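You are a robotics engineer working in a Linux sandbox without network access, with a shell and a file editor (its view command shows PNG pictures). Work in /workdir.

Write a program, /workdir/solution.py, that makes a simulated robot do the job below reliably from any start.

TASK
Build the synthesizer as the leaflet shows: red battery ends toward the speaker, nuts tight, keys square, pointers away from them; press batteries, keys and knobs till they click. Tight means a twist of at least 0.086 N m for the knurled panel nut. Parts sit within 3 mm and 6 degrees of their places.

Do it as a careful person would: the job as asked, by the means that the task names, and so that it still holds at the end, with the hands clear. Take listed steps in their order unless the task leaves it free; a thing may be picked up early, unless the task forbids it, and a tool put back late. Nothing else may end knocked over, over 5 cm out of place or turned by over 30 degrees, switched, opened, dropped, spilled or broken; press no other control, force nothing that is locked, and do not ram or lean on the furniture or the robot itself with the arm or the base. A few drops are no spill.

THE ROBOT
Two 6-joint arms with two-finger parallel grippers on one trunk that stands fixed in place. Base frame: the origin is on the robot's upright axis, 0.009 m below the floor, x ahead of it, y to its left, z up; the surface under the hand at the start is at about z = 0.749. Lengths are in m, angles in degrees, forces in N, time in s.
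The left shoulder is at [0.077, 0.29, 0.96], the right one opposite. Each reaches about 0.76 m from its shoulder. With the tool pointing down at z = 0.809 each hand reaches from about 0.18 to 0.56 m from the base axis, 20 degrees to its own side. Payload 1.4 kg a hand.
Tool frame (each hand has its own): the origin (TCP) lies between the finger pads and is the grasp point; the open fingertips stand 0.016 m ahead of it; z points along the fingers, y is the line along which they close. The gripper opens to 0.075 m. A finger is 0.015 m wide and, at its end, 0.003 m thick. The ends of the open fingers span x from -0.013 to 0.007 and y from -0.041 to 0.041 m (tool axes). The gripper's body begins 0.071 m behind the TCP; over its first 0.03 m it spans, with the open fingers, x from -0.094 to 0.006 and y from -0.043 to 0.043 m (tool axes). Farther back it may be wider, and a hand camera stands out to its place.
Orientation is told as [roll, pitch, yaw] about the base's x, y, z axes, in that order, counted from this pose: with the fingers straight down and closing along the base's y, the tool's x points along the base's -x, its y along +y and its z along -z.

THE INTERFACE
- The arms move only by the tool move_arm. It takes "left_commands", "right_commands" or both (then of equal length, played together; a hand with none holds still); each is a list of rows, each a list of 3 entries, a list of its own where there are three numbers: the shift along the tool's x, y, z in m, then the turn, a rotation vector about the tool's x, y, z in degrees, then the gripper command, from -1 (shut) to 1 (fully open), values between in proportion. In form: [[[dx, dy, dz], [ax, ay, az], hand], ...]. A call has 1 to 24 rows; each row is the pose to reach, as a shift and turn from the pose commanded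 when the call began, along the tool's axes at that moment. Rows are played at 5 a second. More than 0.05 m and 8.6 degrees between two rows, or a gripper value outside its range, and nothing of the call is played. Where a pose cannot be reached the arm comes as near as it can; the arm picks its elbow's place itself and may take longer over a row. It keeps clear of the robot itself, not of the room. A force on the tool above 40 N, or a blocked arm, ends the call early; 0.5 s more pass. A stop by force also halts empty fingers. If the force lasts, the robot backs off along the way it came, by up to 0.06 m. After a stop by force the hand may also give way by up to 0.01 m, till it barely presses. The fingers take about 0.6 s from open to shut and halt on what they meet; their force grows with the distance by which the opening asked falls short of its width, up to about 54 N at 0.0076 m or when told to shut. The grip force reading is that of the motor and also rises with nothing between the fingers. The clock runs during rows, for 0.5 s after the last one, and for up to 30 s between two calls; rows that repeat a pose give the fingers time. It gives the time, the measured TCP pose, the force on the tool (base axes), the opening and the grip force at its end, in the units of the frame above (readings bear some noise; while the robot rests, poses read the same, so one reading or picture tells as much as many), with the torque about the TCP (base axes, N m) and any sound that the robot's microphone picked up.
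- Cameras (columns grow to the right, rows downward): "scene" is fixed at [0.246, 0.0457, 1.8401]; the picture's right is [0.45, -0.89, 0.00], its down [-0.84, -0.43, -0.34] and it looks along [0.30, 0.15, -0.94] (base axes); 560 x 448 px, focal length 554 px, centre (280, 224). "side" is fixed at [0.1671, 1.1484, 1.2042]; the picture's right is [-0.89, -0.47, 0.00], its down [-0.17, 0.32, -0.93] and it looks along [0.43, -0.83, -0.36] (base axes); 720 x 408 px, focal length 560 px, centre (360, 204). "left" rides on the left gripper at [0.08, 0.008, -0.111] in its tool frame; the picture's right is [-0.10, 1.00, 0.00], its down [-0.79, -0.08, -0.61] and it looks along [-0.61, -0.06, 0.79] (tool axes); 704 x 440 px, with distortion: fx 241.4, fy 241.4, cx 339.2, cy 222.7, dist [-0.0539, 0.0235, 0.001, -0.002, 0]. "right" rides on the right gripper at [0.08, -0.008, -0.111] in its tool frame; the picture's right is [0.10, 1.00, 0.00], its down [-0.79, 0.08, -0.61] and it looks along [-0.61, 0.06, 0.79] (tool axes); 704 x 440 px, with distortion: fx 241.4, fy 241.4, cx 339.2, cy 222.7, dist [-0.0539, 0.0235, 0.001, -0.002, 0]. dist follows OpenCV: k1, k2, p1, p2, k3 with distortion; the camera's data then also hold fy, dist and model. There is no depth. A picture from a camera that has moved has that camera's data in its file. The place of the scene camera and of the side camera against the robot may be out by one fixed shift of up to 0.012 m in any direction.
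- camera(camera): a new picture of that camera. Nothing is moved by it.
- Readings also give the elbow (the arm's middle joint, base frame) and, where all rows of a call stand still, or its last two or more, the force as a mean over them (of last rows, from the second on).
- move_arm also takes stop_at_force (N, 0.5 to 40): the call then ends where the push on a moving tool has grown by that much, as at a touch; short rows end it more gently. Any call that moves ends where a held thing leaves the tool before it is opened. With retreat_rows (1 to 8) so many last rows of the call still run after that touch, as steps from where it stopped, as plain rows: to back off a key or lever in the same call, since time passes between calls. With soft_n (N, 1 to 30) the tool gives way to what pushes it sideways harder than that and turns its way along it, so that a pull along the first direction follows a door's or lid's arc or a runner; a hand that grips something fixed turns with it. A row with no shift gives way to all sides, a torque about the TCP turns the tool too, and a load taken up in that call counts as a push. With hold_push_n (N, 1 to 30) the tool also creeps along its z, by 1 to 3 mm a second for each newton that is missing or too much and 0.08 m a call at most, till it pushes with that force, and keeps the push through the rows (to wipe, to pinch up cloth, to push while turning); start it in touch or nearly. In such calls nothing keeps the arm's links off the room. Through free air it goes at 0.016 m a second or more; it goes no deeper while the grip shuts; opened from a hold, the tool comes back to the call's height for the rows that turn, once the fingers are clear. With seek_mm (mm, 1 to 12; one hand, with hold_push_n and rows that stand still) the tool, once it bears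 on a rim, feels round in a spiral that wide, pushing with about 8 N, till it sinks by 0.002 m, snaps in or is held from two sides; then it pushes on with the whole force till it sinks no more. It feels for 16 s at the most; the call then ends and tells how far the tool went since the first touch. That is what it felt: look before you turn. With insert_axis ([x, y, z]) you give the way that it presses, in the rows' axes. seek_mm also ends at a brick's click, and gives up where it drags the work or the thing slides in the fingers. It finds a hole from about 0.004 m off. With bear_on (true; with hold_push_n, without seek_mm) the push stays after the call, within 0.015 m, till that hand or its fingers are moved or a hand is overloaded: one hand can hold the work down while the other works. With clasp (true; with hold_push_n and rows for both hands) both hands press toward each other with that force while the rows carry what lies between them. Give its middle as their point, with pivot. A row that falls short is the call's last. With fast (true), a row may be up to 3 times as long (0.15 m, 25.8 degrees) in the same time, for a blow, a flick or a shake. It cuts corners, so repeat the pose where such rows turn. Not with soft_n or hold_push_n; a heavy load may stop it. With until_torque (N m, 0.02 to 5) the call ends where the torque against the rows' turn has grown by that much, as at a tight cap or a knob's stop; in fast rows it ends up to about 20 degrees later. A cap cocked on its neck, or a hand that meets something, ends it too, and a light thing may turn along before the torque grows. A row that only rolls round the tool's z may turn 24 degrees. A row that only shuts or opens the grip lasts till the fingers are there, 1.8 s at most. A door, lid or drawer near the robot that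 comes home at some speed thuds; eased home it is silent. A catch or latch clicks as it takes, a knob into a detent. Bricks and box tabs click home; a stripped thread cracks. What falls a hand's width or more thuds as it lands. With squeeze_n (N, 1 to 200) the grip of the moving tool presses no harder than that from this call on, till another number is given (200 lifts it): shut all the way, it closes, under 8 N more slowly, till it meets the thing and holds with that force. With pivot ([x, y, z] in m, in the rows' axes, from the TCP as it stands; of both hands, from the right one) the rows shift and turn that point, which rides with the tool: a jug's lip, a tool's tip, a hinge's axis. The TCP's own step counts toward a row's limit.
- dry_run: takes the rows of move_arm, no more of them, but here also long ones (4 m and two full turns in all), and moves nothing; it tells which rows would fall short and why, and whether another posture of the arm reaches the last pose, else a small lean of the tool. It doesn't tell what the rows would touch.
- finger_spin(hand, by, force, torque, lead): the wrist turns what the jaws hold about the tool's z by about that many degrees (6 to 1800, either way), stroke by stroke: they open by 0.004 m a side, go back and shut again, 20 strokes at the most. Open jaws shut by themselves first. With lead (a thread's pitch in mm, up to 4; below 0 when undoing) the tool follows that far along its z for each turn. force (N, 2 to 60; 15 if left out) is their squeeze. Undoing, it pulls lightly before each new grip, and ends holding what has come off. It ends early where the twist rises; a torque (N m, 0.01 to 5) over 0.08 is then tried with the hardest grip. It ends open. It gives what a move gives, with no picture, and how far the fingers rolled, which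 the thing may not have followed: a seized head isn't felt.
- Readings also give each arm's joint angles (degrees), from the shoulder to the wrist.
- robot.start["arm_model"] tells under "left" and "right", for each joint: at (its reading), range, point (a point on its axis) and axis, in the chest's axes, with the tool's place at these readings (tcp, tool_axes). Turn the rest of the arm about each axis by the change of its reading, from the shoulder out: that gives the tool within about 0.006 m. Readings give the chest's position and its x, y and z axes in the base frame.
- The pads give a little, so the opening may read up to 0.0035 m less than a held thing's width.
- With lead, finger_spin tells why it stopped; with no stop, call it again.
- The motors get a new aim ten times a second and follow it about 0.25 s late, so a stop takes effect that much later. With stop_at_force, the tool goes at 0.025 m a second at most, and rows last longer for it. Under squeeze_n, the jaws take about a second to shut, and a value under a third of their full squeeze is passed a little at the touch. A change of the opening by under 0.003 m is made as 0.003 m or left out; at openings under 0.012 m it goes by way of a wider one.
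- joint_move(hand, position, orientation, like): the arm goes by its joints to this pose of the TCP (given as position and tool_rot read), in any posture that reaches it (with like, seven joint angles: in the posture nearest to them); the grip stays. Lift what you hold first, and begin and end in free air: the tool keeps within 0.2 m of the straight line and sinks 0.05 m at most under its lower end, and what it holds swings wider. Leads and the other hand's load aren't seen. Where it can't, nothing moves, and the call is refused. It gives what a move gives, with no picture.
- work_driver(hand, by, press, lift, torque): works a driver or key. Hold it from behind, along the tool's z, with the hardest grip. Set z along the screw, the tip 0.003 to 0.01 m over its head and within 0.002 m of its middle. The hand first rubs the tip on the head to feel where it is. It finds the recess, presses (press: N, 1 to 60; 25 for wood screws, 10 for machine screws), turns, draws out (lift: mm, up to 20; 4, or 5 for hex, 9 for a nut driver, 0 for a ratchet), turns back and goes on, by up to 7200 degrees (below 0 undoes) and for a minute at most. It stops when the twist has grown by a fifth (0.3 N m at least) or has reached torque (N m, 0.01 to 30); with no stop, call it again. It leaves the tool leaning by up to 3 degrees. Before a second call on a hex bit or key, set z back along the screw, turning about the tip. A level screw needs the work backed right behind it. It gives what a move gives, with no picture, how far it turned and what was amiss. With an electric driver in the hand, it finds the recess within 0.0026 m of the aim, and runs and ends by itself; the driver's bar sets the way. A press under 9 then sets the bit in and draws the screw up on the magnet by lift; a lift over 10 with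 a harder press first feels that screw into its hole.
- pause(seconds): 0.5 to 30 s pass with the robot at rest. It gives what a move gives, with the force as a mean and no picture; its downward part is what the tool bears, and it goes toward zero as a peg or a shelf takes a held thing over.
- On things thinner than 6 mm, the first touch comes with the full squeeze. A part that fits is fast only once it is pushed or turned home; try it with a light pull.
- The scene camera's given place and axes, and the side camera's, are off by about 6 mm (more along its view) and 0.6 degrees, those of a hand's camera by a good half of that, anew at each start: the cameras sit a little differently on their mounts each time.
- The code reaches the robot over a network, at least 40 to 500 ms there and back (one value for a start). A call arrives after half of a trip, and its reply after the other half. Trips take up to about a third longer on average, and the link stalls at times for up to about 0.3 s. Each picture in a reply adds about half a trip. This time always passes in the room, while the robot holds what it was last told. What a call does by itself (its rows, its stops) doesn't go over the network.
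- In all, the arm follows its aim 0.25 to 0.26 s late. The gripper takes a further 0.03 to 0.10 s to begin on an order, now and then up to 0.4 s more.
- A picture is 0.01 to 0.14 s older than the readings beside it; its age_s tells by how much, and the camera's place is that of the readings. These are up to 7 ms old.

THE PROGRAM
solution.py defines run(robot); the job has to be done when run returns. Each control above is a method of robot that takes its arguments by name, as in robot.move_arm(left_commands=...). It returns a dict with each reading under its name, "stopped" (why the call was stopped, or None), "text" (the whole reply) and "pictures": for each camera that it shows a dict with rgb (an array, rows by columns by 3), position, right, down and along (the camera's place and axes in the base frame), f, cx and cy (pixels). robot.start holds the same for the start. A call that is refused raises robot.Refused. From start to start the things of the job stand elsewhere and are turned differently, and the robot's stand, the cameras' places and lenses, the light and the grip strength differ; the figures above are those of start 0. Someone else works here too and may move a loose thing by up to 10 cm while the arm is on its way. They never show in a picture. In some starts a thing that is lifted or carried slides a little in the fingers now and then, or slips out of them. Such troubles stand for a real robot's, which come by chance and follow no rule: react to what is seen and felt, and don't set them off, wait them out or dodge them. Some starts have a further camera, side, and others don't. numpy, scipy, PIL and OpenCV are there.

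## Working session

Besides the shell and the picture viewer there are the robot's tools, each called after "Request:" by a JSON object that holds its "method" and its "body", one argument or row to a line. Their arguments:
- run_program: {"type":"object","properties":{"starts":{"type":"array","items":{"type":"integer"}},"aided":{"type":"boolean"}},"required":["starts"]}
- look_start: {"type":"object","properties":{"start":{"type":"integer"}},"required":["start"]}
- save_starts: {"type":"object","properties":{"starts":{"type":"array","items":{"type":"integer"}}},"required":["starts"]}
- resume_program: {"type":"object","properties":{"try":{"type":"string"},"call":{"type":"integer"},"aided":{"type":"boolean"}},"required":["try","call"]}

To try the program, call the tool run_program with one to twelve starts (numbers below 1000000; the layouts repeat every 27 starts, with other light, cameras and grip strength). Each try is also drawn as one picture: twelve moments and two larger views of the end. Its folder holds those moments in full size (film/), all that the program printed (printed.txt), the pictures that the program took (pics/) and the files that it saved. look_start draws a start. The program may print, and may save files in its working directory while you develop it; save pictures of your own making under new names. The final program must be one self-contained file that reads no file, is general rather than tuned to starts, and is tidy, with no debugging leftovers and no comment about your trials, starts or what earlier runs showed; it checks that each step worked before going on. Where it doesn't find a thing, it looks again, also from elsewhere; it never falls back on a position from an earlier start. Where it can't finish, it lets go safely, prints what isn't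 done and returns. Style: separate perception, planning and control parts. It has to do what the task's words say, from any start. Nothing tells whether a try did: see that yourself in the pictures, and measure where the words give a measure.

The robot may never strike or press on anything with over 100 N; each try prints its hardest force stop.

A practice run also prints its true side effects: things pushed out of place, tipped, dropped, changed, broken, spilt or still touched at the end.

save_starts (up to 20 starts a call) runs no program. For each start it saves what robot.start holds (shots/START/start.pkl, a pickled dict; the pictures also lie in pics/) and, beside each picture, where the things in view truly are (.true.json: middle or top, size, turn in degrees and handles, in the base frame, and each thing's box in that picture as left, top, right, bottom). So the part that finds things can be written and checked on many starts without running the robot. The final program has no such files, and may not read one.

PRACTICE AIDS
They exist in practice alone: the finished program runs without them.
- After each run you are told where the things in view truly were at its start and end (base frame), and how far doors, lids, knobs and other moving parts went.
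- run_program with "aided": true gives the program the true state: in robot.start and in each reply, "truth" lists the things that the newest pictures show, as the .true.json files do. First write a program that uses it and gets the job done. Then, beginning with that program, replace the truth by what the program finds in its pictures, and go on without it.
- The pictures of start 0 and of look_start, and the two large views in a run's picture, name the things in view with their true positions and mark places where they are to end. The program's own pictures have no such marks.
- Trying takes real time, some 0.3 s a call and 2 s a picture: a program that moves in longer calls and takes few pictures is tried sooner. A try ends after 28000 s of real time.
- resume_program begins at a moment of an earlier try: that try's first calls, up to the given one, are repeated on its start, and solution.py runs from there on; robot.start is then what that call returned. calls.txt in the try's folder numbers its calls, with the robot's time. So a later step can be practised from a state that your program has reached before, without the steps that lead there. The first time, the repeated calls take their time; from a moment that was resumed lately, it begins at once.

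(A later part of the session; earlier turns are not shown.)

Request:
{"method": "run_program", "body": {
  "starts": [197,198,199,200,201,202,203,204,205,206]
}}

```text
start 197: the program ran to its end; ended at 2064 s after 859 calls; force stops 0; side effects: none; picture: runs/039_start197/film.png
truly, at the start (base frame, m): synthesizer plinth middle [0.286, 0.098, 0.775], turned 17.0 degrees; speaker middle [0.36, 0.52, 0.76], turned -138.0 degrees; circuit board middle [0.58, 0.368, 0.768], turned -103.0 degrees; front panel middle [0.551, -0.152, 0.761], turned -92.0 degrees; battery middle [0.318, 0.42, 0.749], turned 87.0 degrees; battery middle [0.279, 0.425, 0.749], turned 80.0 degrees; knurled panel nut middle [0.353, -0.26, 0.756], turned -72.0 degrees; knurled panel nut middle [0.233, -0.014, 0.748], turned 27.0 degrees; key cap middle [0.453, -0.004, 0.748], turned -172.0 degrees; key cap middle [0.473, -0.099, 0.756], turned -92.0 degrees; key cap middle [0.471, -0.149, 0.756], turned -92.0 degrees; key cap middle [0.502, -0.051, 0.756], turned -157.0 degrees; key cap middle [0.483, -0.184, 0.756], turned 133.0 degrees; red knob middle [0.361, -0.193, 0.758], turned 26.0 degrees; yellow knob middle [0.306, -0.139, 0.75], turned 77.0 degrees; green knob middle [0.399, -0.126, 0.758], turned -110.0 degrees
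truly, at the end (base frame, m): synthesizer plinth middle [0.28, 0.153, 0.775], turned -90.0 degrees; speaker middle [0.28, 0.084, 0.77], turned 57.0 degrees; circuit board middle [0.28, 0.153, 0.796], turned -90.0 degrees; front panel middle [0.28, 0.153, 0.795], turned -90.0 degrees; battery middle [0.28, 0.161, 0.771], turned -90.0 degrees; battery middle [0.28, 0.223, 0.771], turned -90.0 degrees; knurled panel nut middle [0.28, 0.035, 0.803], turned -57.0 degrees; knurled panel nut middle [0.28, 0.271, 0.803], turned 14.0 degrees; key cap middle [0.266, 0.233, 0.805], turned -178.0 degrees; key cap middle [0.266, 0.153, 0.805], turned 0.0 degrees; key cap middle [0.266, 0.113, 0.805], turned 0.0 degrees; key cap middle [0.266, 0.193, 0.805], turned -90.0 degrees; key cap middle [0.266, 0.073, 0.805], turned -90.0 degrees; red knob middle [0.293, 0.213, 0.805], turned -87.0 degrees; yellow knob middle [0.293, 0.173, 0.805], turned -90.0 degrees; green knob middle [0.293, 0.133, 0.805], turned -90.0 degrees

start 198: the program ran to its end; ended at 2383 s after 905 calls; force stops 0; side effects: none; picture: runs/039_start198/film.png
truly, at the start (base frame, m): synthesizer plinth middle [0.383, 0.135, 0.769], turned 154.0 degrees; speaker middle [0.401, 0.417, 0.746], turned 10.0 degrees; circuit board middle [0.662, 0.419, 0.761], turned -112.0 degrees; front panel middle [0.634, -0.188, 0.755], turned -93.0 degrees; battery middle [0.382, 0.301, 0.743], turned 140.0 degrees; battery middle [0.436, 0.51, 0.751], turned 13.0 degrees; knurled panel nut middle [0.527, -0.109, 0.75], turned 116.0 degrees; knurled panel nut middle [0.34, -0.147, 0.742], turned -1.0 degrees; key cap middle [0.395, -0.033, 0.742], turned 46.0 degrees; key cap middle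 [0.466, -0.036, 0.742], turned -159.0 degrees; key cap middle [0.554, -0.162, 0.75], turned 70.0 degrees; key cap middle [0.568, -0.059, 0.75], turned -17.0 degrees; key cap middle [0.539, -0.329, 0.745], turned -19.0 degrees; red knob middle [0.321, -0.045, 0.744], turned 80.0 degrees; yellow knob middle [0.453, -0.274, 0.752], turned 151.0 degrees; green knob middle [0.499, -0.325, 0.744], turned -80.0 degrees
truly, at the end (base frame, m): synthesizer plinth middle [0.296, 0.352, 0.769], turned -92.0 degrees; speaker middle [0.295, 0.285, 0.764], turned 74.0 degrees; circuit board middle [0.296, 0.353, 0.79], turned -92.0 degrees; front panel middle [0.296, 0.353, 0.789], turned -92.0 degrees; battery middle [0.296, 0.36, 0.765], turned -92.0 degrees; battery middle [0.298, 0.422, 0.765], turned -92.0 degrees; knurled panel nut middle [0.3, 0.47, 0.797], turned 8.0 degrees; knurled panel nut middle [0.349, -0.101, 0.742], turned -80.0 degrees; key cap middle [0.395, -0.033, 0.742], turned 46.0 degrees; key cap middle [0.466, -0.036, 0.742], turned -159.0 degrees; key cap middle [0.554, -0.162, 0.75], turned 70.0 degrees; key cap middle [0.568, -0.058, 0.75], turned -17.0 degrees; key cap middle [0.539, -0.329, 0.745], turned -19.0 degrees; red knob middle [0.325, -0.045, 0.744], turned 80.0 degrees; yellow knob middle [0.453, -0.274, 0.752], turned 151.0 degrees; green knob middle [0.499, -0.325, 0.744], turned -80.0 degrees
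Stopped: the nut can't be brought home. Not done: nut, red knob, yellow knob, green knob, blue knob, key, key, key, key, key

start 199: the program ran to its end; ended at 2365 s after 956 calls; force stops 0; side effects: none; picture: runs/039_start199/film.png
truly, at the start (base frame, m): synthesizer plinth middle [0.419, 0.316, 0.779], turned 7.0 degrees; speaker middle [0.458, 0.486, 0.764], turned -86.0 degrees; circuit board middle [0.568, 0.563, 0.776], turned -69.0 degrees; front panel middle [0.589, -0.067, 0.765], turned -91.0 degrees; battery middle [0.392, 0.57, 0.761], turned -28.0 degrees; battery middle [0.361, 0.628, 0.761], turned 28.0 degrees; knurled panel nut middle [0.376, -0.186, 0.76], turned -19.0 degrees; knurled panel nut middle [0.419, -0.187, 0.76], turned -175.0 degrees; key cap middle [0.512, 0.035, 0.76], turned -91.0 degrees; key cap middle [0.51, -0.015, 0.76], turned -91.0 degrees; key cap middle [0.509, -0.065, 0.76], turned -91.0 degrees; key cap middle [0.508, -0.115, 0.76], turned -91.0 degrees; key cap middle [0.507, -0.165, 0.76], turned -91.0 degrees; red knob middle [0.366, -0.134, 0.762], turned 100.0 degrees; yellow knob middle [0.328, 0.02, 0.754], turned 10.0 degrees; green knob middle [0.224, -0.021, 0.754], turned -149.0 degrees
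truly, at the end (base frame, m): synthesizer plinth middle [0.297, 0.237, 0.779], turned -91.0 degrees; speaker middle [0.296, 0.169, 0.774], turned 99.0 degrees; circuit board middle [0.297, 0.237, 0.8], turned -91.0 degrees; front panel middle [0.297, 0.237, 0.799], turned -91.0 degrees; battery middle [0.297, 0.245, 0.775], turned -92.0 degrees; battery middle [0.298, 0.307, 0.775], turned -91.0 degrees; knurled panel nut middle [0.299, 0.355, 0.807], turned -31.0 degrees; knurled panel nut middle [0.294, 0.119, 0.807], turned 143.0 degrees; key cap middle [0.285, 0.317, 0.809], turned -91.0 degrees; key cap middle [0.284, 0.277, 0.809], turned 88.0 degrees; key cap middle [0.283, 0.237, 0.809], turned -1.0 degrees; key cap middle [0.282, 0.197, 0.809], turned -1.0 degrees; key cap middle [0.281, 0.157, 0.809], turned -1.0 degrees; red knob middle [0.311, 0.296, 0.809], turned -91.0 degrees; yellow knob middle [0.31, 0.256, 0.809], turned -89.0 degrees; green knob middle [0.31, 0.216, 0.809], turned -90.0 degrees

start 200: the program ran to its end; ended at 2364 s after 979 calls; force stops 0; side effects: none; picture: runs/039_start200/film.png
truly, at the start (base frame, m): synthesizer plinth middle [0.377, 0.167, 0.776], turned 160.0 degrees; speaker middle [0.322, 0.529, 0.753], turned 94.0 degrees; circuit board middle [0.602, 0.441, 0.767], turned -88.0 degrees; front panel middle [0.622, -0.075, 0.762], turned -85.0 degrees; battery middle [0.336, 0.421, 0.75], turned 52.0 degrees; battery middle [0.479, 0.584, 0.758], turned -68.0 degrees; knurled panel nut middle [0.479, 0.035, 0.757], turned 109.0 degrees; knurled panel nut middle [0.37, 0.043, 0.749], turned 100.0 degrees; key cap middle [0.536, 0.034, 0.757], turned -67.0 degrees; key cap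 middle [0.538, -0.033, 0.757], turned -85.0 degrees; key cap middle [0.542, -0.082, 0.757], turned -85.0 degrees; key cap middle [0.547, -0.132, 0.757], turned -85.0 degrees; key cap middle [0.551, -0.182, 0.757], turned -85.0 degrees; red knob middle [0.514, -0.197, 0.759], turned -4.0 degrees; yellow knob middle [0.406, -0.06, 0.759], turned -176.0 degrees; green knob middle [0.368, -0.1, 0.752], turned -80.0 degrees
truly, at the end (base frame, m): synthesizer plinth middle [0.291, 0.027, 0.776], turned -90.0 degrees; speaker middle [0.291, -0.041, 0.771], turned -48.0 degrees; circuit board middle [0.292, 0.027, 0.797], turned -90.0 degrees; front panel middle [0.291, 0.027, 0.796], turned -91.0 degrees; battery middle [0.291, 0.035, 0.772], turned -90.0 degrees; battery middle [0.292, 0.097, 0.772], turned -90.0 degrees; knurled panel nut middle [0.291, -0.091, 0.804], turned 59.0 degrees; knurled panel nut middle [0.292, 0.145, 0.804], turned 63.0 degrees; key cap middle [0.278, 0.107, 0.806], turned 180.0 degrees; key cap middle [0.278, 0.067, 0.806], turned -1.0 degrees; key cap middle [0.278, 0.027, 0.806], turned 90.0 degrees; key cap middle [0.277, -0.013, 0.806], turned 90.0 degrees; key cap middle [0.277, -0.053, 0.806], turned 90.0 degrees; red knob middle [0.305, 0.087, 0.806], turned -91.0 degrees; yellow knob middle [0.305, 0.047, 0.806], turned -90.0 degrees; green knob middle [0.304, 0.007, 0.806], turned -90.0 degrees

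start 201: the program ran to its end; ended at 2357 s after 961 calls; force stops 0; side effects: none; picture: runs/039_start201/film.png
truly, at the start (base frame, m): synthesizer plinth middle [0.431, 0.119, 0.782], turned -179.0 degrees; speaker middle [0.346, 0.389, 0.759], turned -86.0 degrees; circuit board middle [0.629, 0.314, 0.779], turned -104.0 degrees; front panel middle [0.529, -0.258, 0.768], turned -105.0 degrees; battery middle [0.552, 0.328, 0.764], turned -131.0 degrees; battery middle [0.406, 0.307, 0.756], turned 78.0 degrees; knurled panel nut middle [0.221, -0.246, 0.755], turned 179.0 degrees; knurled panel nut middle [0.372, -0.201, 0.763], turned 75.0 degrees; key cap middle [0.504, -0.138, 0.763], turned -68.0 degrees; key cap middle [0.465, -0.19, 0.763], turned -105.0 degrees; key cap middle [0.452, -0.238, 0.763], turned -105.0 degrees; key cap middle [0.439, -0.286, 0.763], turned -105.0 degrees; key cap middle [0.426, -0.335, 0.763], turned -105.0 degrees; red knob middle [0.392, -0.065, 0.758], turned 160.0 degrees; yellow knob middle [0.295, -0.164, 0.758], turned -99.0 degrees; green knob middle [0.417, -0.177, 0.765], turned -69.0 degrees
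truly, at the end (base frame, m): synthesizer plinth middle [0.335, 0.086, 0.782], turned -121.0 degrees; speaker middle [0.3, 0.027, 0.777], turned 169.0 degrees; circuit board middle [0.335, 0.085, 0.803], turned -121.0 degrees; front panel middle [0.334, 0.086, 0.802], turned -121.0 degrees; battery middle [0.371, 0.146, 0.778], turned -121.0 degrees; battery middle [0.339, 0.092, 0.778], turned -121.0 degrees; knurled panel nut middle [0.274, -0.016, 0.81], turned 167.0 degrees; knurled panel nut middle [0.395, 0.187, 0.81], turned 109.0 degrees; key cap middle [0.364, 0.161, 0.812], turned -30.0 degrees; key cap middle [0.343, 0.127, 0.812], turned -31.0 degrees; key cap middle [0.323, 0.092, 0.812], turned 149.0 degrees; key cap middle [0.302, 0.058, 0.812], turned 149.0 degrees; key cap middle [0.282, 0.024, 0.812], turned -31.0 degrees; red knob middle [0.377, 0.13, 0.812], turned -122.0 degrees; yellow knob middle [0.356, 0.096, 0.812], turned -121.0 degrees; green knob middle [0.336, 0.061, 0.812], turned -121.0 degrees

start 202: the program ran to its end; ended at 2241 s after 1004 calls; force stops 0; side effects: none; picture: runs/039_start202/film.png
truly, at the start (base frame, m): synthesizer plinth middle [0.46, 0.232, 0.77], turned 176.0 degrees; speaker middle [0.387, 0.418, 0.751], turned 141.0 degrees; circuit board middle [0.546, 0.56, 0.767], turned 100.0 degrees; front panel middle [0.638, -0.005, 0.757], turned -85.0 degrees; battery middle [0.32, 0.485, 0.744], turned 157.0 degrees; battery middle [0.376, 0.576, 0.752], turned -116.0 degrees; knurled panel nut middle [0.409, -0.162, 0.744], turned 36.0 degrees; knurled panel nut middle [0.399, -0.09, 0.744], turned 180.0 degrees; key cap middle [0.55, 0.088, 0.752], turned -85.0 degrees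; key cap middle [0.554, 0.038, 0.752], turned -85.0 degrees; key cap middle [0.559, -0.012, 0.752], turned -85.0 degrees; key cap middle [0.563, -0.062, 0.752], turned -85.0 degrees; key cap middle [0.584, -0.094, 0.752], turned 20.0 degrees; red knob middle [0.465, -0.006, 0.753], turned 6.0 degrees; yellow knob middle [0.368, 0.06, 0.745], turned -86.0 degrees; green knob middle [0.345, -0.005, 0.745], turned 176.0 degrees
truly, at the end (base frame, m): synthesizer plinth middle [0.316, 0.232, 0.77], turned -90.0 degrees; speaker middle [0.316, 0.164, 0.765], turned 44.0 degrees; circuit board middle [0.316, 0.232, 0.791], turned -90.0 degrees; front panel middle [0.315, 0.233, 0.79], turned -90.0 degrees; battery middle [0.316, 0.24, 0.767], turned -91.0 degrees; battery middle [0.315, 0.302, 0.766], turned -90.0 degrees; knurled panel nut middle [0.316, 0.114, 0.798], turned -79.0 degrees; knurled panel nut middle [0.315, 0.35, 0.798], turned 27.0 degrees; key cap middle [0.301, 0.312, 0.8], turned 179.0 degrees; key cap middle [0.301, 0.272, 0.8], turned 90.0 degrees; key cap middle [0.302, 0.232, 0.8], turned 1.0 degrees; key cap middle [0.302, 0.192, 0.8], turned 0.0 degrees; key cap middle [0.302, 0.152, 0.8], turned 91.0 degrees; red knob middle [0.328, 0.292, 0.801], turned -89.0 degrees; yellow knob middle [0.329, 0.252, 0.801], turned -90.0 degrees; green knob middle [0.329, 0.212, 0.801], turned -88.0 degrees

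start 203: the program ran to its end; ended at 1919 s after 827 calls; force stops 0; side effects: none; picture: runs/039_start203/film.png
truly, at the start (base frame, m): synthesizer plinth middle [0.36, 0.285, 0.777], turned 178.0 degrees; speaker middle [0.323, 0.684, 0.758], turned -72.0 degrees; circuit board middle [0.468, 0.601, 0.774], turned 80.0 degrees; front panel middle [0.576, -0.029, 0.764], turned -84.0 degrees; battery middle [0.297, 0.468, 0.759], turned 72.0 degrees; battery middle [0.352, 0.343, 0.751], turned -175.0 degrees; knurled panel nut middle [0.339, 0.058, 0.759], turned 142.0 degrees; knurled panel nut middle [0.284, 0.052, 0.751], turned 147.0 degrees; key cap middle [0.449, 0.103, 0.751], turned 126.0 degrees; key cap middle [0.505, 0.085, 0.759], turned 56.0 degrees; key cap middle [0.497, -0.038, 0.759], turned -84.0 degrees; key cap middle [0.502, -0.088, 0.759], turned -84.0 degrees; key cap middle [0.534, -0.142, 0.759], turned -175.0 degrees; red knob middle [0.303, -0.112, 0.752], turned 77.0 degrees; yellow knob middle [0.308, -0.025, 0.752], turned -12.0 degrees; green knob middle [0.418, -0.175, 0.76], turned 155.0 degrees
truly, at the end (base frame, m): synthesizer plinth middle [0.365, 0.213, 0.777], turned -134.0 degrees; speaker middle [0.319, 0.164, 0.772], turned 179.0 degrees; circuit board middle [0.365, 0.213, 0.798], turned -134.0 degrees; front panel middle [0.366, 0.214, 0.797], turned -134.0 degrees; battery middle [0.414, 0.264, 0.774], turned -134.0 degrees; battery middle [0.371, 0.219, 0.774], turned -135.0 degrees; knurled panel nut middle [0.447, 0.298, 0.805], turned 153.0 degrees; knurled panel nut middle [0.284, 0.128, 0.805], turned 150.0 degrees; key cap middle [0.411, 0.28, 0.807], turned -133.0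 degrees; key cap middle [0.383, 0.251, 0.807], turned -133.0 degrees; key cap middle [0.355, 0.223, 0.807], turned 136.0 degrees; key cap middle [0.328, 0.194, 0.807], turned 47.0 degrees; key cap middle [0.3, 0.165, 0.807], turned -134.0 degrees; red knob middle [0.416, 0.247, 0.808], turned -134.0 degrees; yellow knob middle [0.389, 0.218, 0.808], turned -135.0 degrees; green knob middle [0.361, 0.189, 0.808], turned -133.0 degrees

start 204: the program ran to its end; ended at 2314 s after 919 calls; force stops 0; side effects: none; picture: runs/039_start204/film.png
truly, at the start (base frame, m): synthesizer plinth middle [0.336, 0.211, 0.768], turned 156.0 degrees; speaker middle [0.403, 0.404, 0.753], turned -21.0 degrees; circuit board middle [0.566, 0.529, 0.765], turned 88.0 degrees; front panel middle [0.569, -0.122, 0.755], turned -92.0 degrees; battery middle [0.336, 0.378, 0.742], turned 68.0 degrees; battery middle [0.491, 0.537, 0.75], turned -63.0 degrees; knurled panel nut middle [0.416, -0.099, 0.75], turned -119.0 degrees; knurled panel nut middle [0.4, -0.046, 0.75], turned -171.0 degrees; key cap middle [0.492, -0.019, 0.75], turned -92.0 degrees; key cap middle [0.49, -0.069, 0.75], turned -92.0 degrees; key cap middle [0.489, -0.119, 0.75], turned -92.0 degrees; key cap middle [0.506, -0.169, 0.75], turned -107.0 degrees; key cap middle [0.485, -0.219, 0.75], turned -92.0 degrees; red knob middle [0.403, -0.001, 0.751], turned -172.0 degrees; yellow knob middle [0.267, -0.152, 0.743], turned 148.0 degrees; green knob middle [0.321, 0.011, 0.744], turned 93.0 degrees
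truly, at the end (base frame, m): synthesizer plinth middle [0.283, 0.19, 0.768], turned -90.0 degrees; speaker middle [0.283, 0.122, 0.763], turned -103.0 degrees; circuit board middle [0.283, 0.19, 0.789], turned -90.0 degrees; front panel middle [0.283, 0.191, 0.788], turned -90.0 degrees; battery middle [0.283, 0.198, 0.765], turned -90.0 degrees; battery middle [0.284, 0.26, 0.764], turned -90.0 degrees; knurled panel nut middle [0.282, 0.072, 0.796], turned -71.0 degrees; knurled panel nut middle [0.284, 0.308, 0.796], turned 21.0 degrees; key cap middle [0.27, 0.27, 0.798], turned 0.0 degrees; key cap middle [0.269, 0.23, 0.798], turned 0.0 degrees; key cap middle [0.269, 0.19, 0.798], turned 0.0 degrees; key cap middle [0.269, 0.15, 0.798], turned -91.0 degrees; key cap middle [0.268, 0.11, 0.798], turned 0.0 degrees; red knob middle [0.296, 0.25, 0.799], turned -90.0 degrees; yellow knob middle [0.296, 0.21, 0.799], turned -91.0 degrees; green knob middle [0.296, 0.17, 0.799], turned -89.0 degrees

start 205: the program ran to its end; ended at 2258 s after 878 calls; force stops 0; side effects: none; picture: runs/039_start205/film.png
truly, at the start (base frame, m): synthesizer plinth middle [0.379, 0.202, 0.775], turned -14.0 degrees; speaker middle [0.358, 0.422, 0.76], turned -128.0 degrees; circuit board middle [0.513, 0.56, 0.771], turned -84.0 degrees; front panel middle [0.619, -0.133, 0.761], turned -87.0 degrees; battery middle [0.357, 0.552, 0.757], turned 106.0 degrees; battery middle [0.318, 0.351, 0.749], turned 124.0 degrees; knurled panel nut middle [0.385, -0.271, 0.748], turned 158.0 degrees; knurled panel nut middle [0.375, -0.146, 0.748], turned -129.0 degrees; key cap middle [0.462, 0.003, 0.748], turned -130.0 degrees; key cap middle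 [0.553, -0.082, 0.756], turned 111.0 degrees; key cap middle [0.539, -0.138, 0.756], turned -87.0 degrees; key cap middle [0.542, -0.188, 0.756], turned -87.0 degrees; key cap middle [0.561, -0.264, 0.756], turned 114.0 degrees; red knob middle [0.42, -0.128, 0.758], turned -139.0 degrees; yellow knob middle [0.486, -0.284, 0.75], turned 48.0 degrees; green knob middle [0.51, -0.092, 0.758], turned 83.0 degrees
truly, at the end (base frame, m): synthesizer plinth middle [0.302, 0.019, 0.775], turned -89.0 degrees; speaker middle [0.303, -0.05, 0.77], turned 117.0 degrees; circuit board middle [0.303, 0.019, 0.796], turned -89.0 degrees; front panel middle [0.303, 0.019, 0.795], turned -90.0 degrees; battery middle [0.302, 0.089, 0.771], turned -90.0 degrees; battery middle [0.302, 0.027, 0.771], turned -89.0 degrees; knurled panel nut middle [0.304, -0.099, 0.803], turned -178.0 degrees; knurled panel nut middle [0.301, 0.137, 0.803], turned 167.0 degrees; key cap middle [0.288, 0.099, 0.805], turned -90.0 degrees; key cap middle [0.288, 0.059, 0.805], turned 1.0 degrees; key cap middle [0.289, 0.019, 0.805], turned 91.0 degrees; key cap middle [0.289, -0.021, 0.805], turned 90.0 degrees; key cap middle [0.289, -0.061, 0.805], turned 90.0 degrees; red knob middle [0.315, 0.079, 0.805], turned -88.0 degrees; yellow knob middle [0.315, 0.039, 0.805], turned -89.0 degrees; green knob middle [0.316, -0.001, 0.805], turned -89.0 degrees

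start 206: the program ran to its end; ended at 2349 s after 992 calls; force stops 0; side effects: none; picture: runs/039_start206/film.png
truly, at the start (base frame, m): synthesizer plinth middle [0.517, 0.168, 0.778], turned -3.0 degrees; speaker middle [0.497, 0.412, 0.76], turned 127.0 degrees; circuit board middle [0.664, 0.511, 0.776], turned -90.0 degrees; front panel middle [0.64, -0.06, 0.765], turned -97.0 degrees; battery middle [0.467, 0.568, 0.756], turned -28.0 degrees; battery middle [0.439, 0.545, 0.752], turned -106.0 degrees; knurled panel nut middle [0.393, -0.035, 0.752], turned -143.0 degrees; knurled panel nut middle [0.453, -0.113, 0.76], turned 177.0 degrees; key cap middle [0.595, 0.058, 0.76], turned -140.0 degrees; key cap middle [0.571, 0.01, 0.76], turned -165.0 degrees; key cap middle [0.56, -0.05, 0.76], turned -97.0 degrees; key cap middle [0.554, -0.1, 0.76], turned -97.0 degrees; key cap middle [0.548, -0.15, 0.76], turned -97.0 degrees; red knob middle [0.483, -0.183, 0.754], turned 13.0 degrees; yellow knob middle [0.516, 0.017, 0.761], turned 28.0 degrees; green knob middle [0.349, 0.03, 0.753], turned 33.0 degrees
truly, at the end (base frame, m): 
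Stopped: the speaker isn't to be found. Not done: speaker, circuit board, front panel, nut, nut, red knob, yellow knob, green knob, blue knob, key, key, key, key, key
```

View /workdir/runs/039_start198/film.png

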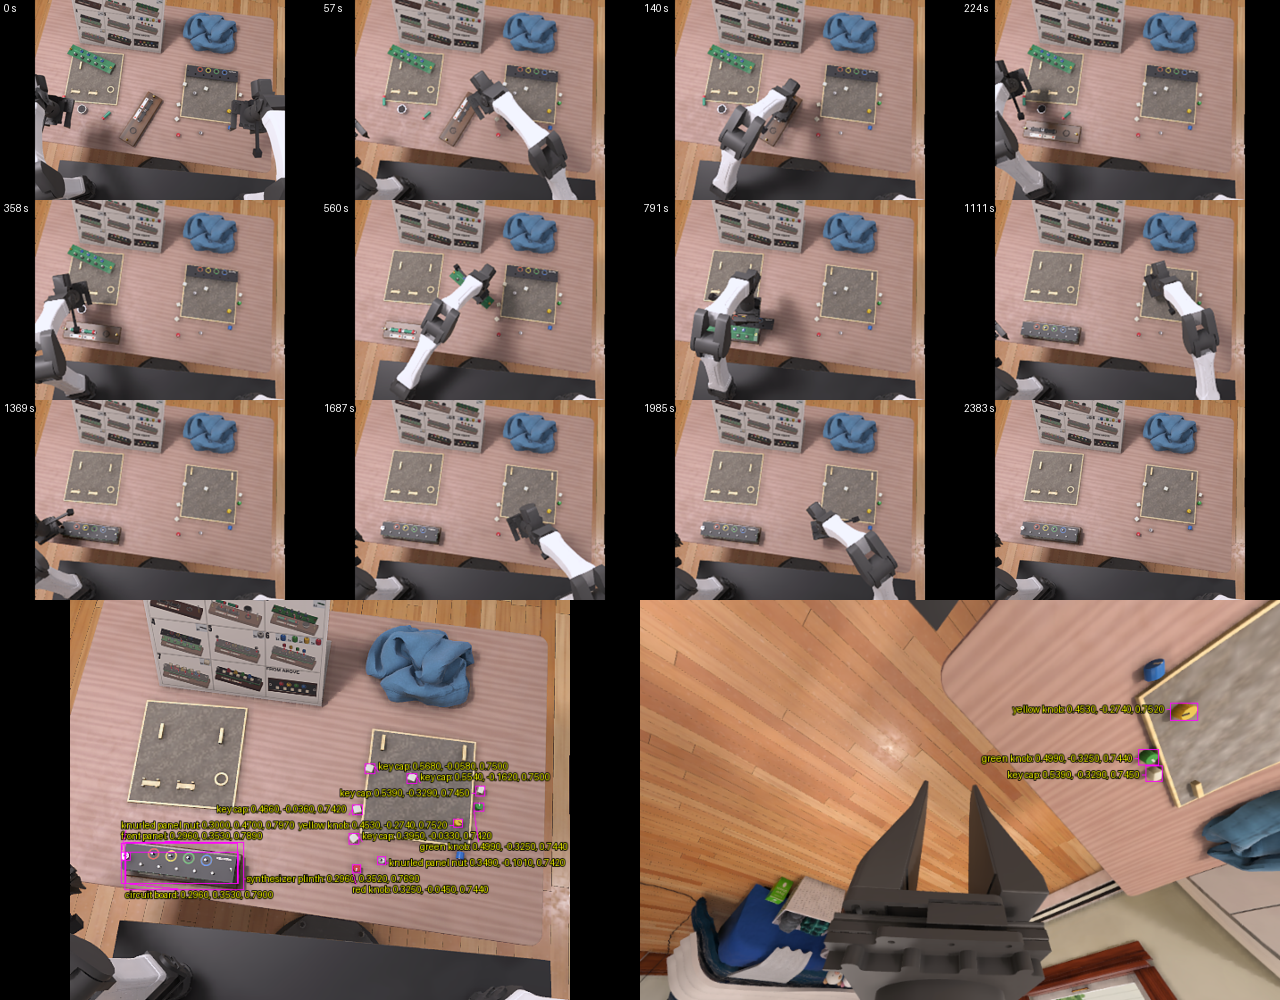

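View /workdir/runs/039_start206/film.png

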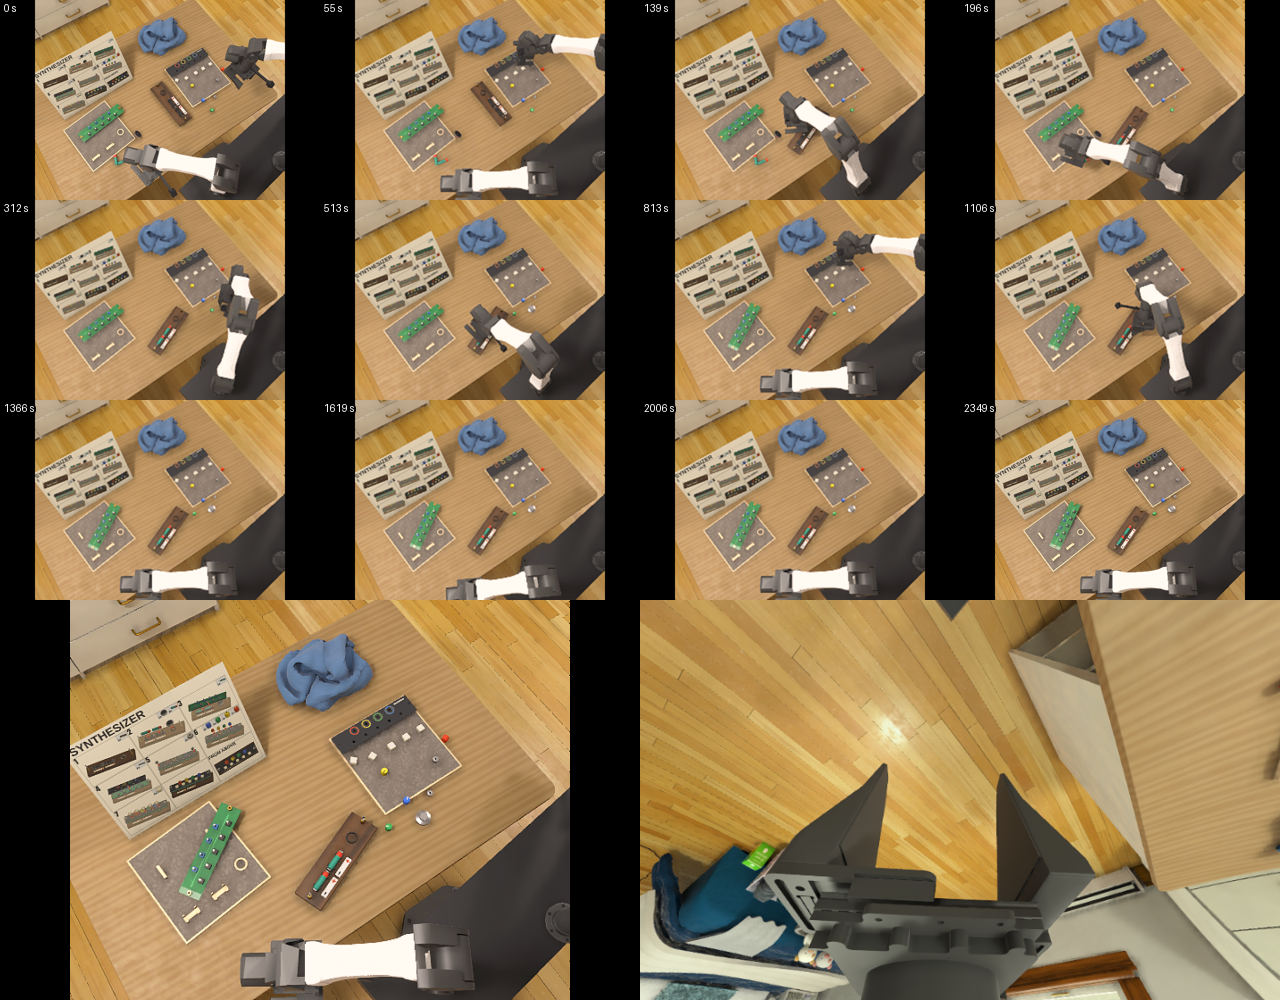

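```bash
cd /workdir && cat runs/039_start198/printed.txt runs/039_start206/printed.txt; wc -l parts/*.py; ls runs/039_start198/pics | wc -l; ls runs/039_start206/pics | wc -l; cp solution.py /tmp/solution_039.py; cp -r parts /tmp/parts_039
```

```text
Stopped: the nut can't be brought home. Not done: nut, red knob, yellow knob, green knob, blue knob, key, key, key, key, key
Stopped: the speaker isn't to be found. Not done: speaker, circuit board, front panel, nut, nut, red knob, yellow knob, green knob, blue knob, key, key, key, key, key
   168 parts/a_geometry.py
   219 parts/b_shapes.py
   376 parts/c_track.py
   126 parts/d_scene.py
   309 parts/e_find.py
   307 parts/f_plan.py
   229 parts/g_control.py
   595 parts/h_job.py
  2329 total
508
860
```

```bash
cd /workdir && cat parts/h_job.py | sed -n 1,330p
```

```text
# =============================================================================
# The job 1: looking around
# =============================================================================

NUDGED = doubt((5, 5, 0), (0, 0, 3))
SHOVED = doubt((25, 12, 0), (0, 0, 5))
SLID = doubt(6, 14)


class Lookout:
    """Takes the cameras to where something is to be seen. One arm works at a time; the other waits aside."""
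    # Bearing and distance from the shoulder, height over the table, outward tilt.
    PARKED = {"left": (50, 250, 185, 0), "right": (-50, 250, 185, 0)}
    ROUNDS = {
        "left": [(50, 260, 140, 0), (40, 460, 150, 10), (18, 470, 215, 15), (15, 340, 140, 0), (0, 250, 140, 0),
                 (-15, 460, 150, 10), (-25, 330, 225, 0), (-42, 460, 140, 10), (-50, 260, 140, 0)],
        "right": [(-10, 260, 140, 0), (-5, 460, 150, 10), (20, 470, 215, 15), (42, 460, 140, 10), (22, 360, 140, 0),
                  (45, 260, 140, 0), (15, 230, 140, 0)]}

    def __init__(self, robot, scene, planner):
        self.robot, self.scene, self.planner = robot, scene, planner
        self.finder = Finder(scene)
        self.arms = {}
        self.arms.update({side: Arm(robot, scene, side, self.arms) for side in SHOULDERS})
        self.active = None
        self.random = np.random.default_rng(0)
        self.rounds_made = 0

    def posture(self, side, bearing, distance, height, tilt):
        place = shift(*SHOULDERS[side][:2], self.scene.table.pose[Z, 3] + height) @ turn(Z, bearing) @ shift(distance)
        return solve_joints(side, place @ turn(Y, -tilt) @ FINGERS_DOWN)

    def spread_arms(self):
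        for side in ("right", "left"):
            self.arms[side].jump(self.posture(side, *self.PARKED[side]))

    def use(self, side):
        """Parks the arm that worked last, unless it is this one."""
        if self.active not in (side, None):
            self.arms[self.active].travel(self.posture(self.active, *self.PARKED[self.active]))
        self.active = side
        return self.arms.get(side)

    def shoot(self, arm):
        shot = self.scene.shot(arm.side, self.robot.camera(camera=arm.side)["pictures"][arm.side])
        self.scene.recall(shot)
        if arm.opening:
            self.scene.track_fingers(shot)
        self.scene.mask_gripper(shot)
        return shot

    def shoot_from(self, side, joints):
        arm = self.use(side)
        arm.opening = 75
        arm.travel(joints)
        return self.shoot(arm)

    def circle(self, target, slant, swings=(-52, 0, 52)):
        """Shots of a point from several sides."""
        side = min(SHOULDERS, key=lambda side: norm(target - SHOULDERS[side]) - 60 * (side == self.active))
        tools = [self.planner.vantage(side, target, swing + self.random.uniform(-8, 8), slant) for swing in swings]
        return [self.shoot_from(side, self.arms[side].joints_for(tool)) for cost, tool in tools if np.isfinite(cost)]

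    def follow(self, body, shots, leeway=None):
        """Tracks a body through shots, nearest first; gives how many of them show it."""
        scene, count = self.scene, 0
        for shot in sorted(shots, key=lambda shot: norm(shot.picture.reported[:3, 3] - body.pose[:3, 3])):
            scene.recall(shot)
            count += scene.track(shot, body, 0.47, 0.25, None if count else leeway) is not None
        return count

    def agreement(self, body, shots):
        """How well the shots, all told, show a body where it is thought to be."""
        total = 0
        for shot in shots:
            self.scene.recall(shot)
            total += self.scene.measure(shot, body).score
        return total

    @contextlib.contextmanager
    def calibrating(self, body, shots):
        """Guards an arm's first fits to a body, which may go astray while its errors are unknown.

        Afterwards this starts over with each shot in the lead, and keeps the estimates that suit all shots best.
        """
        belief = self.scene.belief
        before = belief.snapshot()
        yield
        if self.rounds_made or body.parent is None:
            return
        place, outcomes = body.local, [(self.agreement(body, shots), belief.snapshot())]
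        for lead in shots:
            belief.restore(before)
            if body.parent is None:
                body.put(self.scene.table, place, ROUGHLY_PLACED)
            if self.follow(body, [lead]) and self.follow(body, [shot for shot in shots if shot is not lead]):
                outcomes.append((self.agreement(body, shots), belief.snapshot()))
        belief.restore(max(outcomes, key=lambda outcome: outcome[0])[1])

    def views(self, shots):
        """The shots, each with its camera's pose as the long things in it tell."""
        scene, views = self.scene, []
        for shot in shots:
            scene.recall(shot)
            for body in scene.known():
                if body.kind in LONG_KINDS:
                    scene.track(shot, body, 0.42, 0.2, 4 * NUDGED if body.kind == "tray" else None)
            views.append(scene.recall(shot))
        return views

    def see_stack(self, shot, leeway=NUDGED):
        """Tracks the plinth with the layers on it; tells whether any of them shows."""
        self.scene.plinth.loosen(0.02 * NUDGED)
        seen = False
        for body in self.scene.layers():
            seen |= self.scene.track(shot, body, FAINTLY_SEEN, 0.05, None if seen else leeway) is not None
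        return seen

    def in_step(self, body, top, shots):
        """The board and the panel also fit fairly well a hole or two along; shifts a body to where its top fits best."""
        was = body.local

        def merit(holes):
            body.local = was @ shift(holes * HOLE_PITCH)
            return self.agreement(top, shots) - 0.15 * abs(holes)

        holes = max(range(-2, 3), key=merit)
        body.local = was @ shift(holes * HOLE_PITCH)
        if holes:
            body.loosen(NUDGED)
        return not holes or self.follow(top, shots) > 0

    def find_long(self, body, shots):
        """Looks for a long thing where it was, else all over the shots. A covered plinth is found by its top layer."""
        scene = self.scene
        top = scene.layers()[0] if body is scene.plinth else body
        if body.parent:
            body.loosen(NUDGED)
            if self.follow(top, shots, None if body.kind == "tray" else SLID if top is body else SHOVED):
                return top.kind not in RESTS or self.in_step(body, top, shots)
        if top is body:
            rises = (0, 30) if body.kind in RESTS else (0,)
            return any(self.finder.long_thing(body, shots, rise) and self.follow(body, shots) for rise in rises)
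        seat = top.local
        found = self.finder.long_thing(top, shots, seat[Z, 3] - RESTS[top.kind][0])
        if found:
            body.put(scene.table, flat_under(top.local @ inv(seat)), NUDGED)
        top.put(body, seat, doubt(0.5, 0.3))
        return found and self.follow(top, shots) > 0

    def survey(self):
        """Looks over the whole table with both hands, each time from other places, and finds all loose things."""
        scene, shots = self.scene, []
        loose = [part for part in scene.parts if part.kind not in LONG_KINDS and part.parent is not scene.plinth]
        for part in loose:
            part.parent = None
        for (side, stops), tray, others in zip(self.ROUNDS.items(), scene.trays, ([scene.plinth, scene.board], [scene.panel])):
            change = self.random.uniform([-8, -20, 0, 0], [8, 0, 25, 5]) * min(self.rounds_made, 1)
            own = [self.shoot_from(side, self.posture(side, *stop + change)) for stop in stops]
            with self.calibrating(tray, own):
                self.find_long(tray, own)
            if scene.plinth.parent:
                with self.calibrating(scene.plinth, own):
                    self.follow(scene.layers()[0], own, NUDGED)
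            if tray.parent:
                own += sum((self.circle(point, 17, [0]) for point in carry(tray.pose, [[70, -70, 15], [70, 70, 15]])), [])
            for body in others:
                if body.parent is not scene.plinth:
                    self.find_long(body, own)
            shots += own
        self.rounds_made += 1
        for body in [scene.plinth, scene.board, scene.panel, *scene.trays]:
            if body.parent is None:
                self.find_long(body, shots)
        views = self.views(shots)
        for name in LOOKS:
            alike = [part for part in loose if part.name == name]
            if alike:
                self.finder.small_parts(alike, views)
        scene.catch_up()

    def look_end_on(self, part, views):
        """A low look along a part that lies on its side, to tell its top from its bore."""
        middle = part.pose[:3, 3]
        self.scene.catch_up()
        swing = wrapped(heading(part.pose[:3, Z]) - heading(middle - SHOULDERS[self.active]), 180)
        views = nearest_views(views + self.views(self.circle(middle, 58, [swing])), middle, 4)
        part.local = inv(self.scene.table.pose) @ self.finder.oriented(part, views, part.pose)

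    def look_closely(self, part, seat):
        """Looks at a part where it was last seen, and again if it lies aside from there; tells whether it was found."""
        scene = self.scene
        for leeway in (50 if part.kind in LONG_KINDS else 25, 50, np.inf):
            last = part.pose
            shots = self.circle(last[:3, 3], 17 if part.kind in LONG_KINDS else 36)
            if part.kind in LONG_KINDS:
                found = self.find_long(part, shots)
                views = [scene.recall(shot) for shot in shots]
            else:
                scene.plinth.loosen(0.2 * NUDGED)
                views, home = self.views(shots), scene.plinth.pose @ seat
                found = self.finder.small_parts([part], views, [home] * int(apart(home, last, 0) < 60))
                if found and part.kind in ("knob", "key") and abs(part.pose[Z, Z]) < 0.6:
                    self.look_end_on(part, views)
            scene.catch_up()
            if not found:
                self.finder.mistaken.append(last[:3, 3])
                part.parent = None
                return False
            if apart(part.pose, last, 0) < leeway:
                self.finder.neighbours(part, views)
                return True

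    def inspect(self, part, seat=None):
        """Finds just how a part lies: where it was last seen, or else at the likeliest places all over the table."""
        scene = self.scene
        if part.parent and self.look_closely(part, seat):
            return
        for _ in range(4):
            self.survey()
            others, visited = self.finder.possible.get(part.name, []), [part.pose]
            if part.parent and self.look_closely(part, seat):
                return
            for place in others:
                if len(visited) < 5 and apart(np.array(visited), place, 0).min() > 25 and not scene.occupied(place[:3, 3], 13):
                    visited.append(place)
                    if self.look_closely(part.put(scene.table, inv(scene.table.pose) @ place, NUDGED), seat):
                        return
        raise Lost(f"the {part.name} isn't to be found")


# =============================================================================
# The job 2: handling the parts
# =============================================================================

class Hands:
    """Takes, fits, lays down, presses and tightens, and checks each of these."""
    SQUEEZE = {"battery": 40, "speaker": 30}

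    def __init__(self, scene, planner, lookout):
        self.scene, self.planner, self.lookout = scene, planner, lookout
        self.taken_from = self.as_taken = None
        self.missed = []

    def approach(self, part, move):
        """Brings the hand down to a part, looking on the way that it still lies there.

        A part that was missed here before and then found here again only hides in the hand's shadow.
        """
        arm, grip, where = self.lookout.use(move.side), move.grasp.grips, part.pose[:3, 3]
        arm.opening = move.grasp.opening
        arm.hover(part.pose @ grip)
        part.loosen(doubt((1, 1, 0), (0, 0, 1), part.pose))
        seen = self.scene.track(self.lookout.shoot(arm), part, 0.36, leeway=doubt((4, 4, 0), (0, 0, 3), part.pose))
        if not seen and all(norm(where - earlier) > 8 for earlier in self.missed):
            self.missed.append(where)
            raise Setback(f"the {part.name} isn't where it was")
        arm.settle(arm.way_up(arm.joints_for(part.pose @ grip), 16) @ part.pose @ grip, 1.2)
        self.scene.track(self.lookout.shoot(arm), part, 0.36)
        return arm

    def pick(self, part, move):
        arm, grasp = self.approach(part, move), move.grasp
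        if (abs(arm.reach(part.pose @ grasp.grips)) > [3.5, 3.5, 6.5 if part.kind in ON_STEMS else 3.5]).any():
            raise Setback(f"the fingers don't get around the {part.name}")
        if abs(arm.grip(self.SQUEEZE.get(part.kind, 200)) + 1 - grasp.width) > max(3.2, grasp.opening - grasp.width - 16):
            raise Setback(f"the {part.name} isn't well between the fingers")
        # The pads centre and square the part; along them it stays as it lay.
        held = moved(np.eye(4), twist_between(arm.model.pose, part.pose @ grasp.grips) * [1, 0, 1, 0, 1, 0]) @ inv(grasp.grips)
        from_tips = adjoint(inv(held) @ shift(z=FINGERTIP - 2))
        spin = 7 if part.kind == "knob" or grasp.width < 10 else 1.5
        self.taken_from = Move(0, move.side, grasp._replace(eased=grasp.grips), part.pose, False)
        self.as_taken = held, from_tips @ doubt((0.9, 0.3, 0.6), (1.2, 1.5, spin)) @ from_tips.T
        arm.load, arm.snapped = part.put(arm.model, *self.as_taken), False
        arm.lift(30)
        self.check_grip(arm)

    def holds(self, arm):
        return arm.model.opening > 0.7 * self.taken_from.grasp.width - 2

    def check_grip(self, arm):
        if not self.holds(arm):
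            raise Setback(f"the {arm.load.name} has slipped out")

    def see_load(self, arm, shot):
        """Finds how the load sits in the fingers: as it was taken, or slid down from there; tells whether it shows."""
        part, last, (taken, spread) = arm.load, arm.load.local, self.as_taken
        seen = self.scene.track(shot, part.put(arm.model, taken, spread), 0.4, leeway=doubt((1.5, 0.3, 4), (3, 4, 3), last))
        if part.kind not in RESTS:
            seen = seen and (part.local - taken)[Z, 3] > -5
        elif not seen:
            seen = self.scene.track(shot, part, 0.4, leeway=doubt((10, 0.5, 8), (3, 8, 3), last))
            self.as_taken = part.local, spread
        if not seen:
            part.put(arm.model, last, spread)
        return bool(seen)

    def let_go(self, arm, parent, opening):
        part, place = arm.load, arm.load.pose
        part.put(parent, inv(parent.pose) @ place, doubt(1.5, 2))
        if part is self.scene.plinth:
            part.put(parent, flat_under(part.local), NUDGED)
        arm.open_to(opening)
        arm.lift(HOVER)

    def lay(self, part, move):
        """Sets the held part down on a free place."""
        arm, tool = self.lookout.arms[move.side], move.goal @ move.grasp.eased
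        arm.hover(tool)
        self.see_load(arm, self.lookout.shoot(arm))
        lowest, floor = (carry(place, part.shape.points)[:, Z].min() for place in (tool @ part.local, move.goal))
        tool = shift(z=min(floor - lowest, 8) - 0.5) @ tool
        with contextlib.suppress(Setback):
            arm.ease(tool, 5)
        if (arm.model.pose - tool)[Z, 3] > 7 and move is not self.taken_from:
            self.planner.obstructed.append(carry(move.goal, 0.7 * part.shape.points))
            raise Setback(f"something lies under the {part.name}")
        self.let_go(arm, self.scene.table, move.grasp.opening)

    def drag(self, part, move):
        """Drags a flat part along with the fingertips."""
        arm, grip = self.approach(part, move), move.grasp.grips
        arm.ease(shift(z=-5) @ part.pose @ grip, 3)
        arm.pull(part.pose @ grip, move.goal @ grip)
        part.put(self.scene.table, inv(self.scene.table.pose) @ move.goal, NUDGED)
        arm.lift(HOVER)

    def fit(self, part, move):
        """Lowers the held part onto its seat, and lets go once it has sunk in."""
        arm, plinth, lookout = self.lookout.arms[move.side], self.scene.plinth, self.lookout
```

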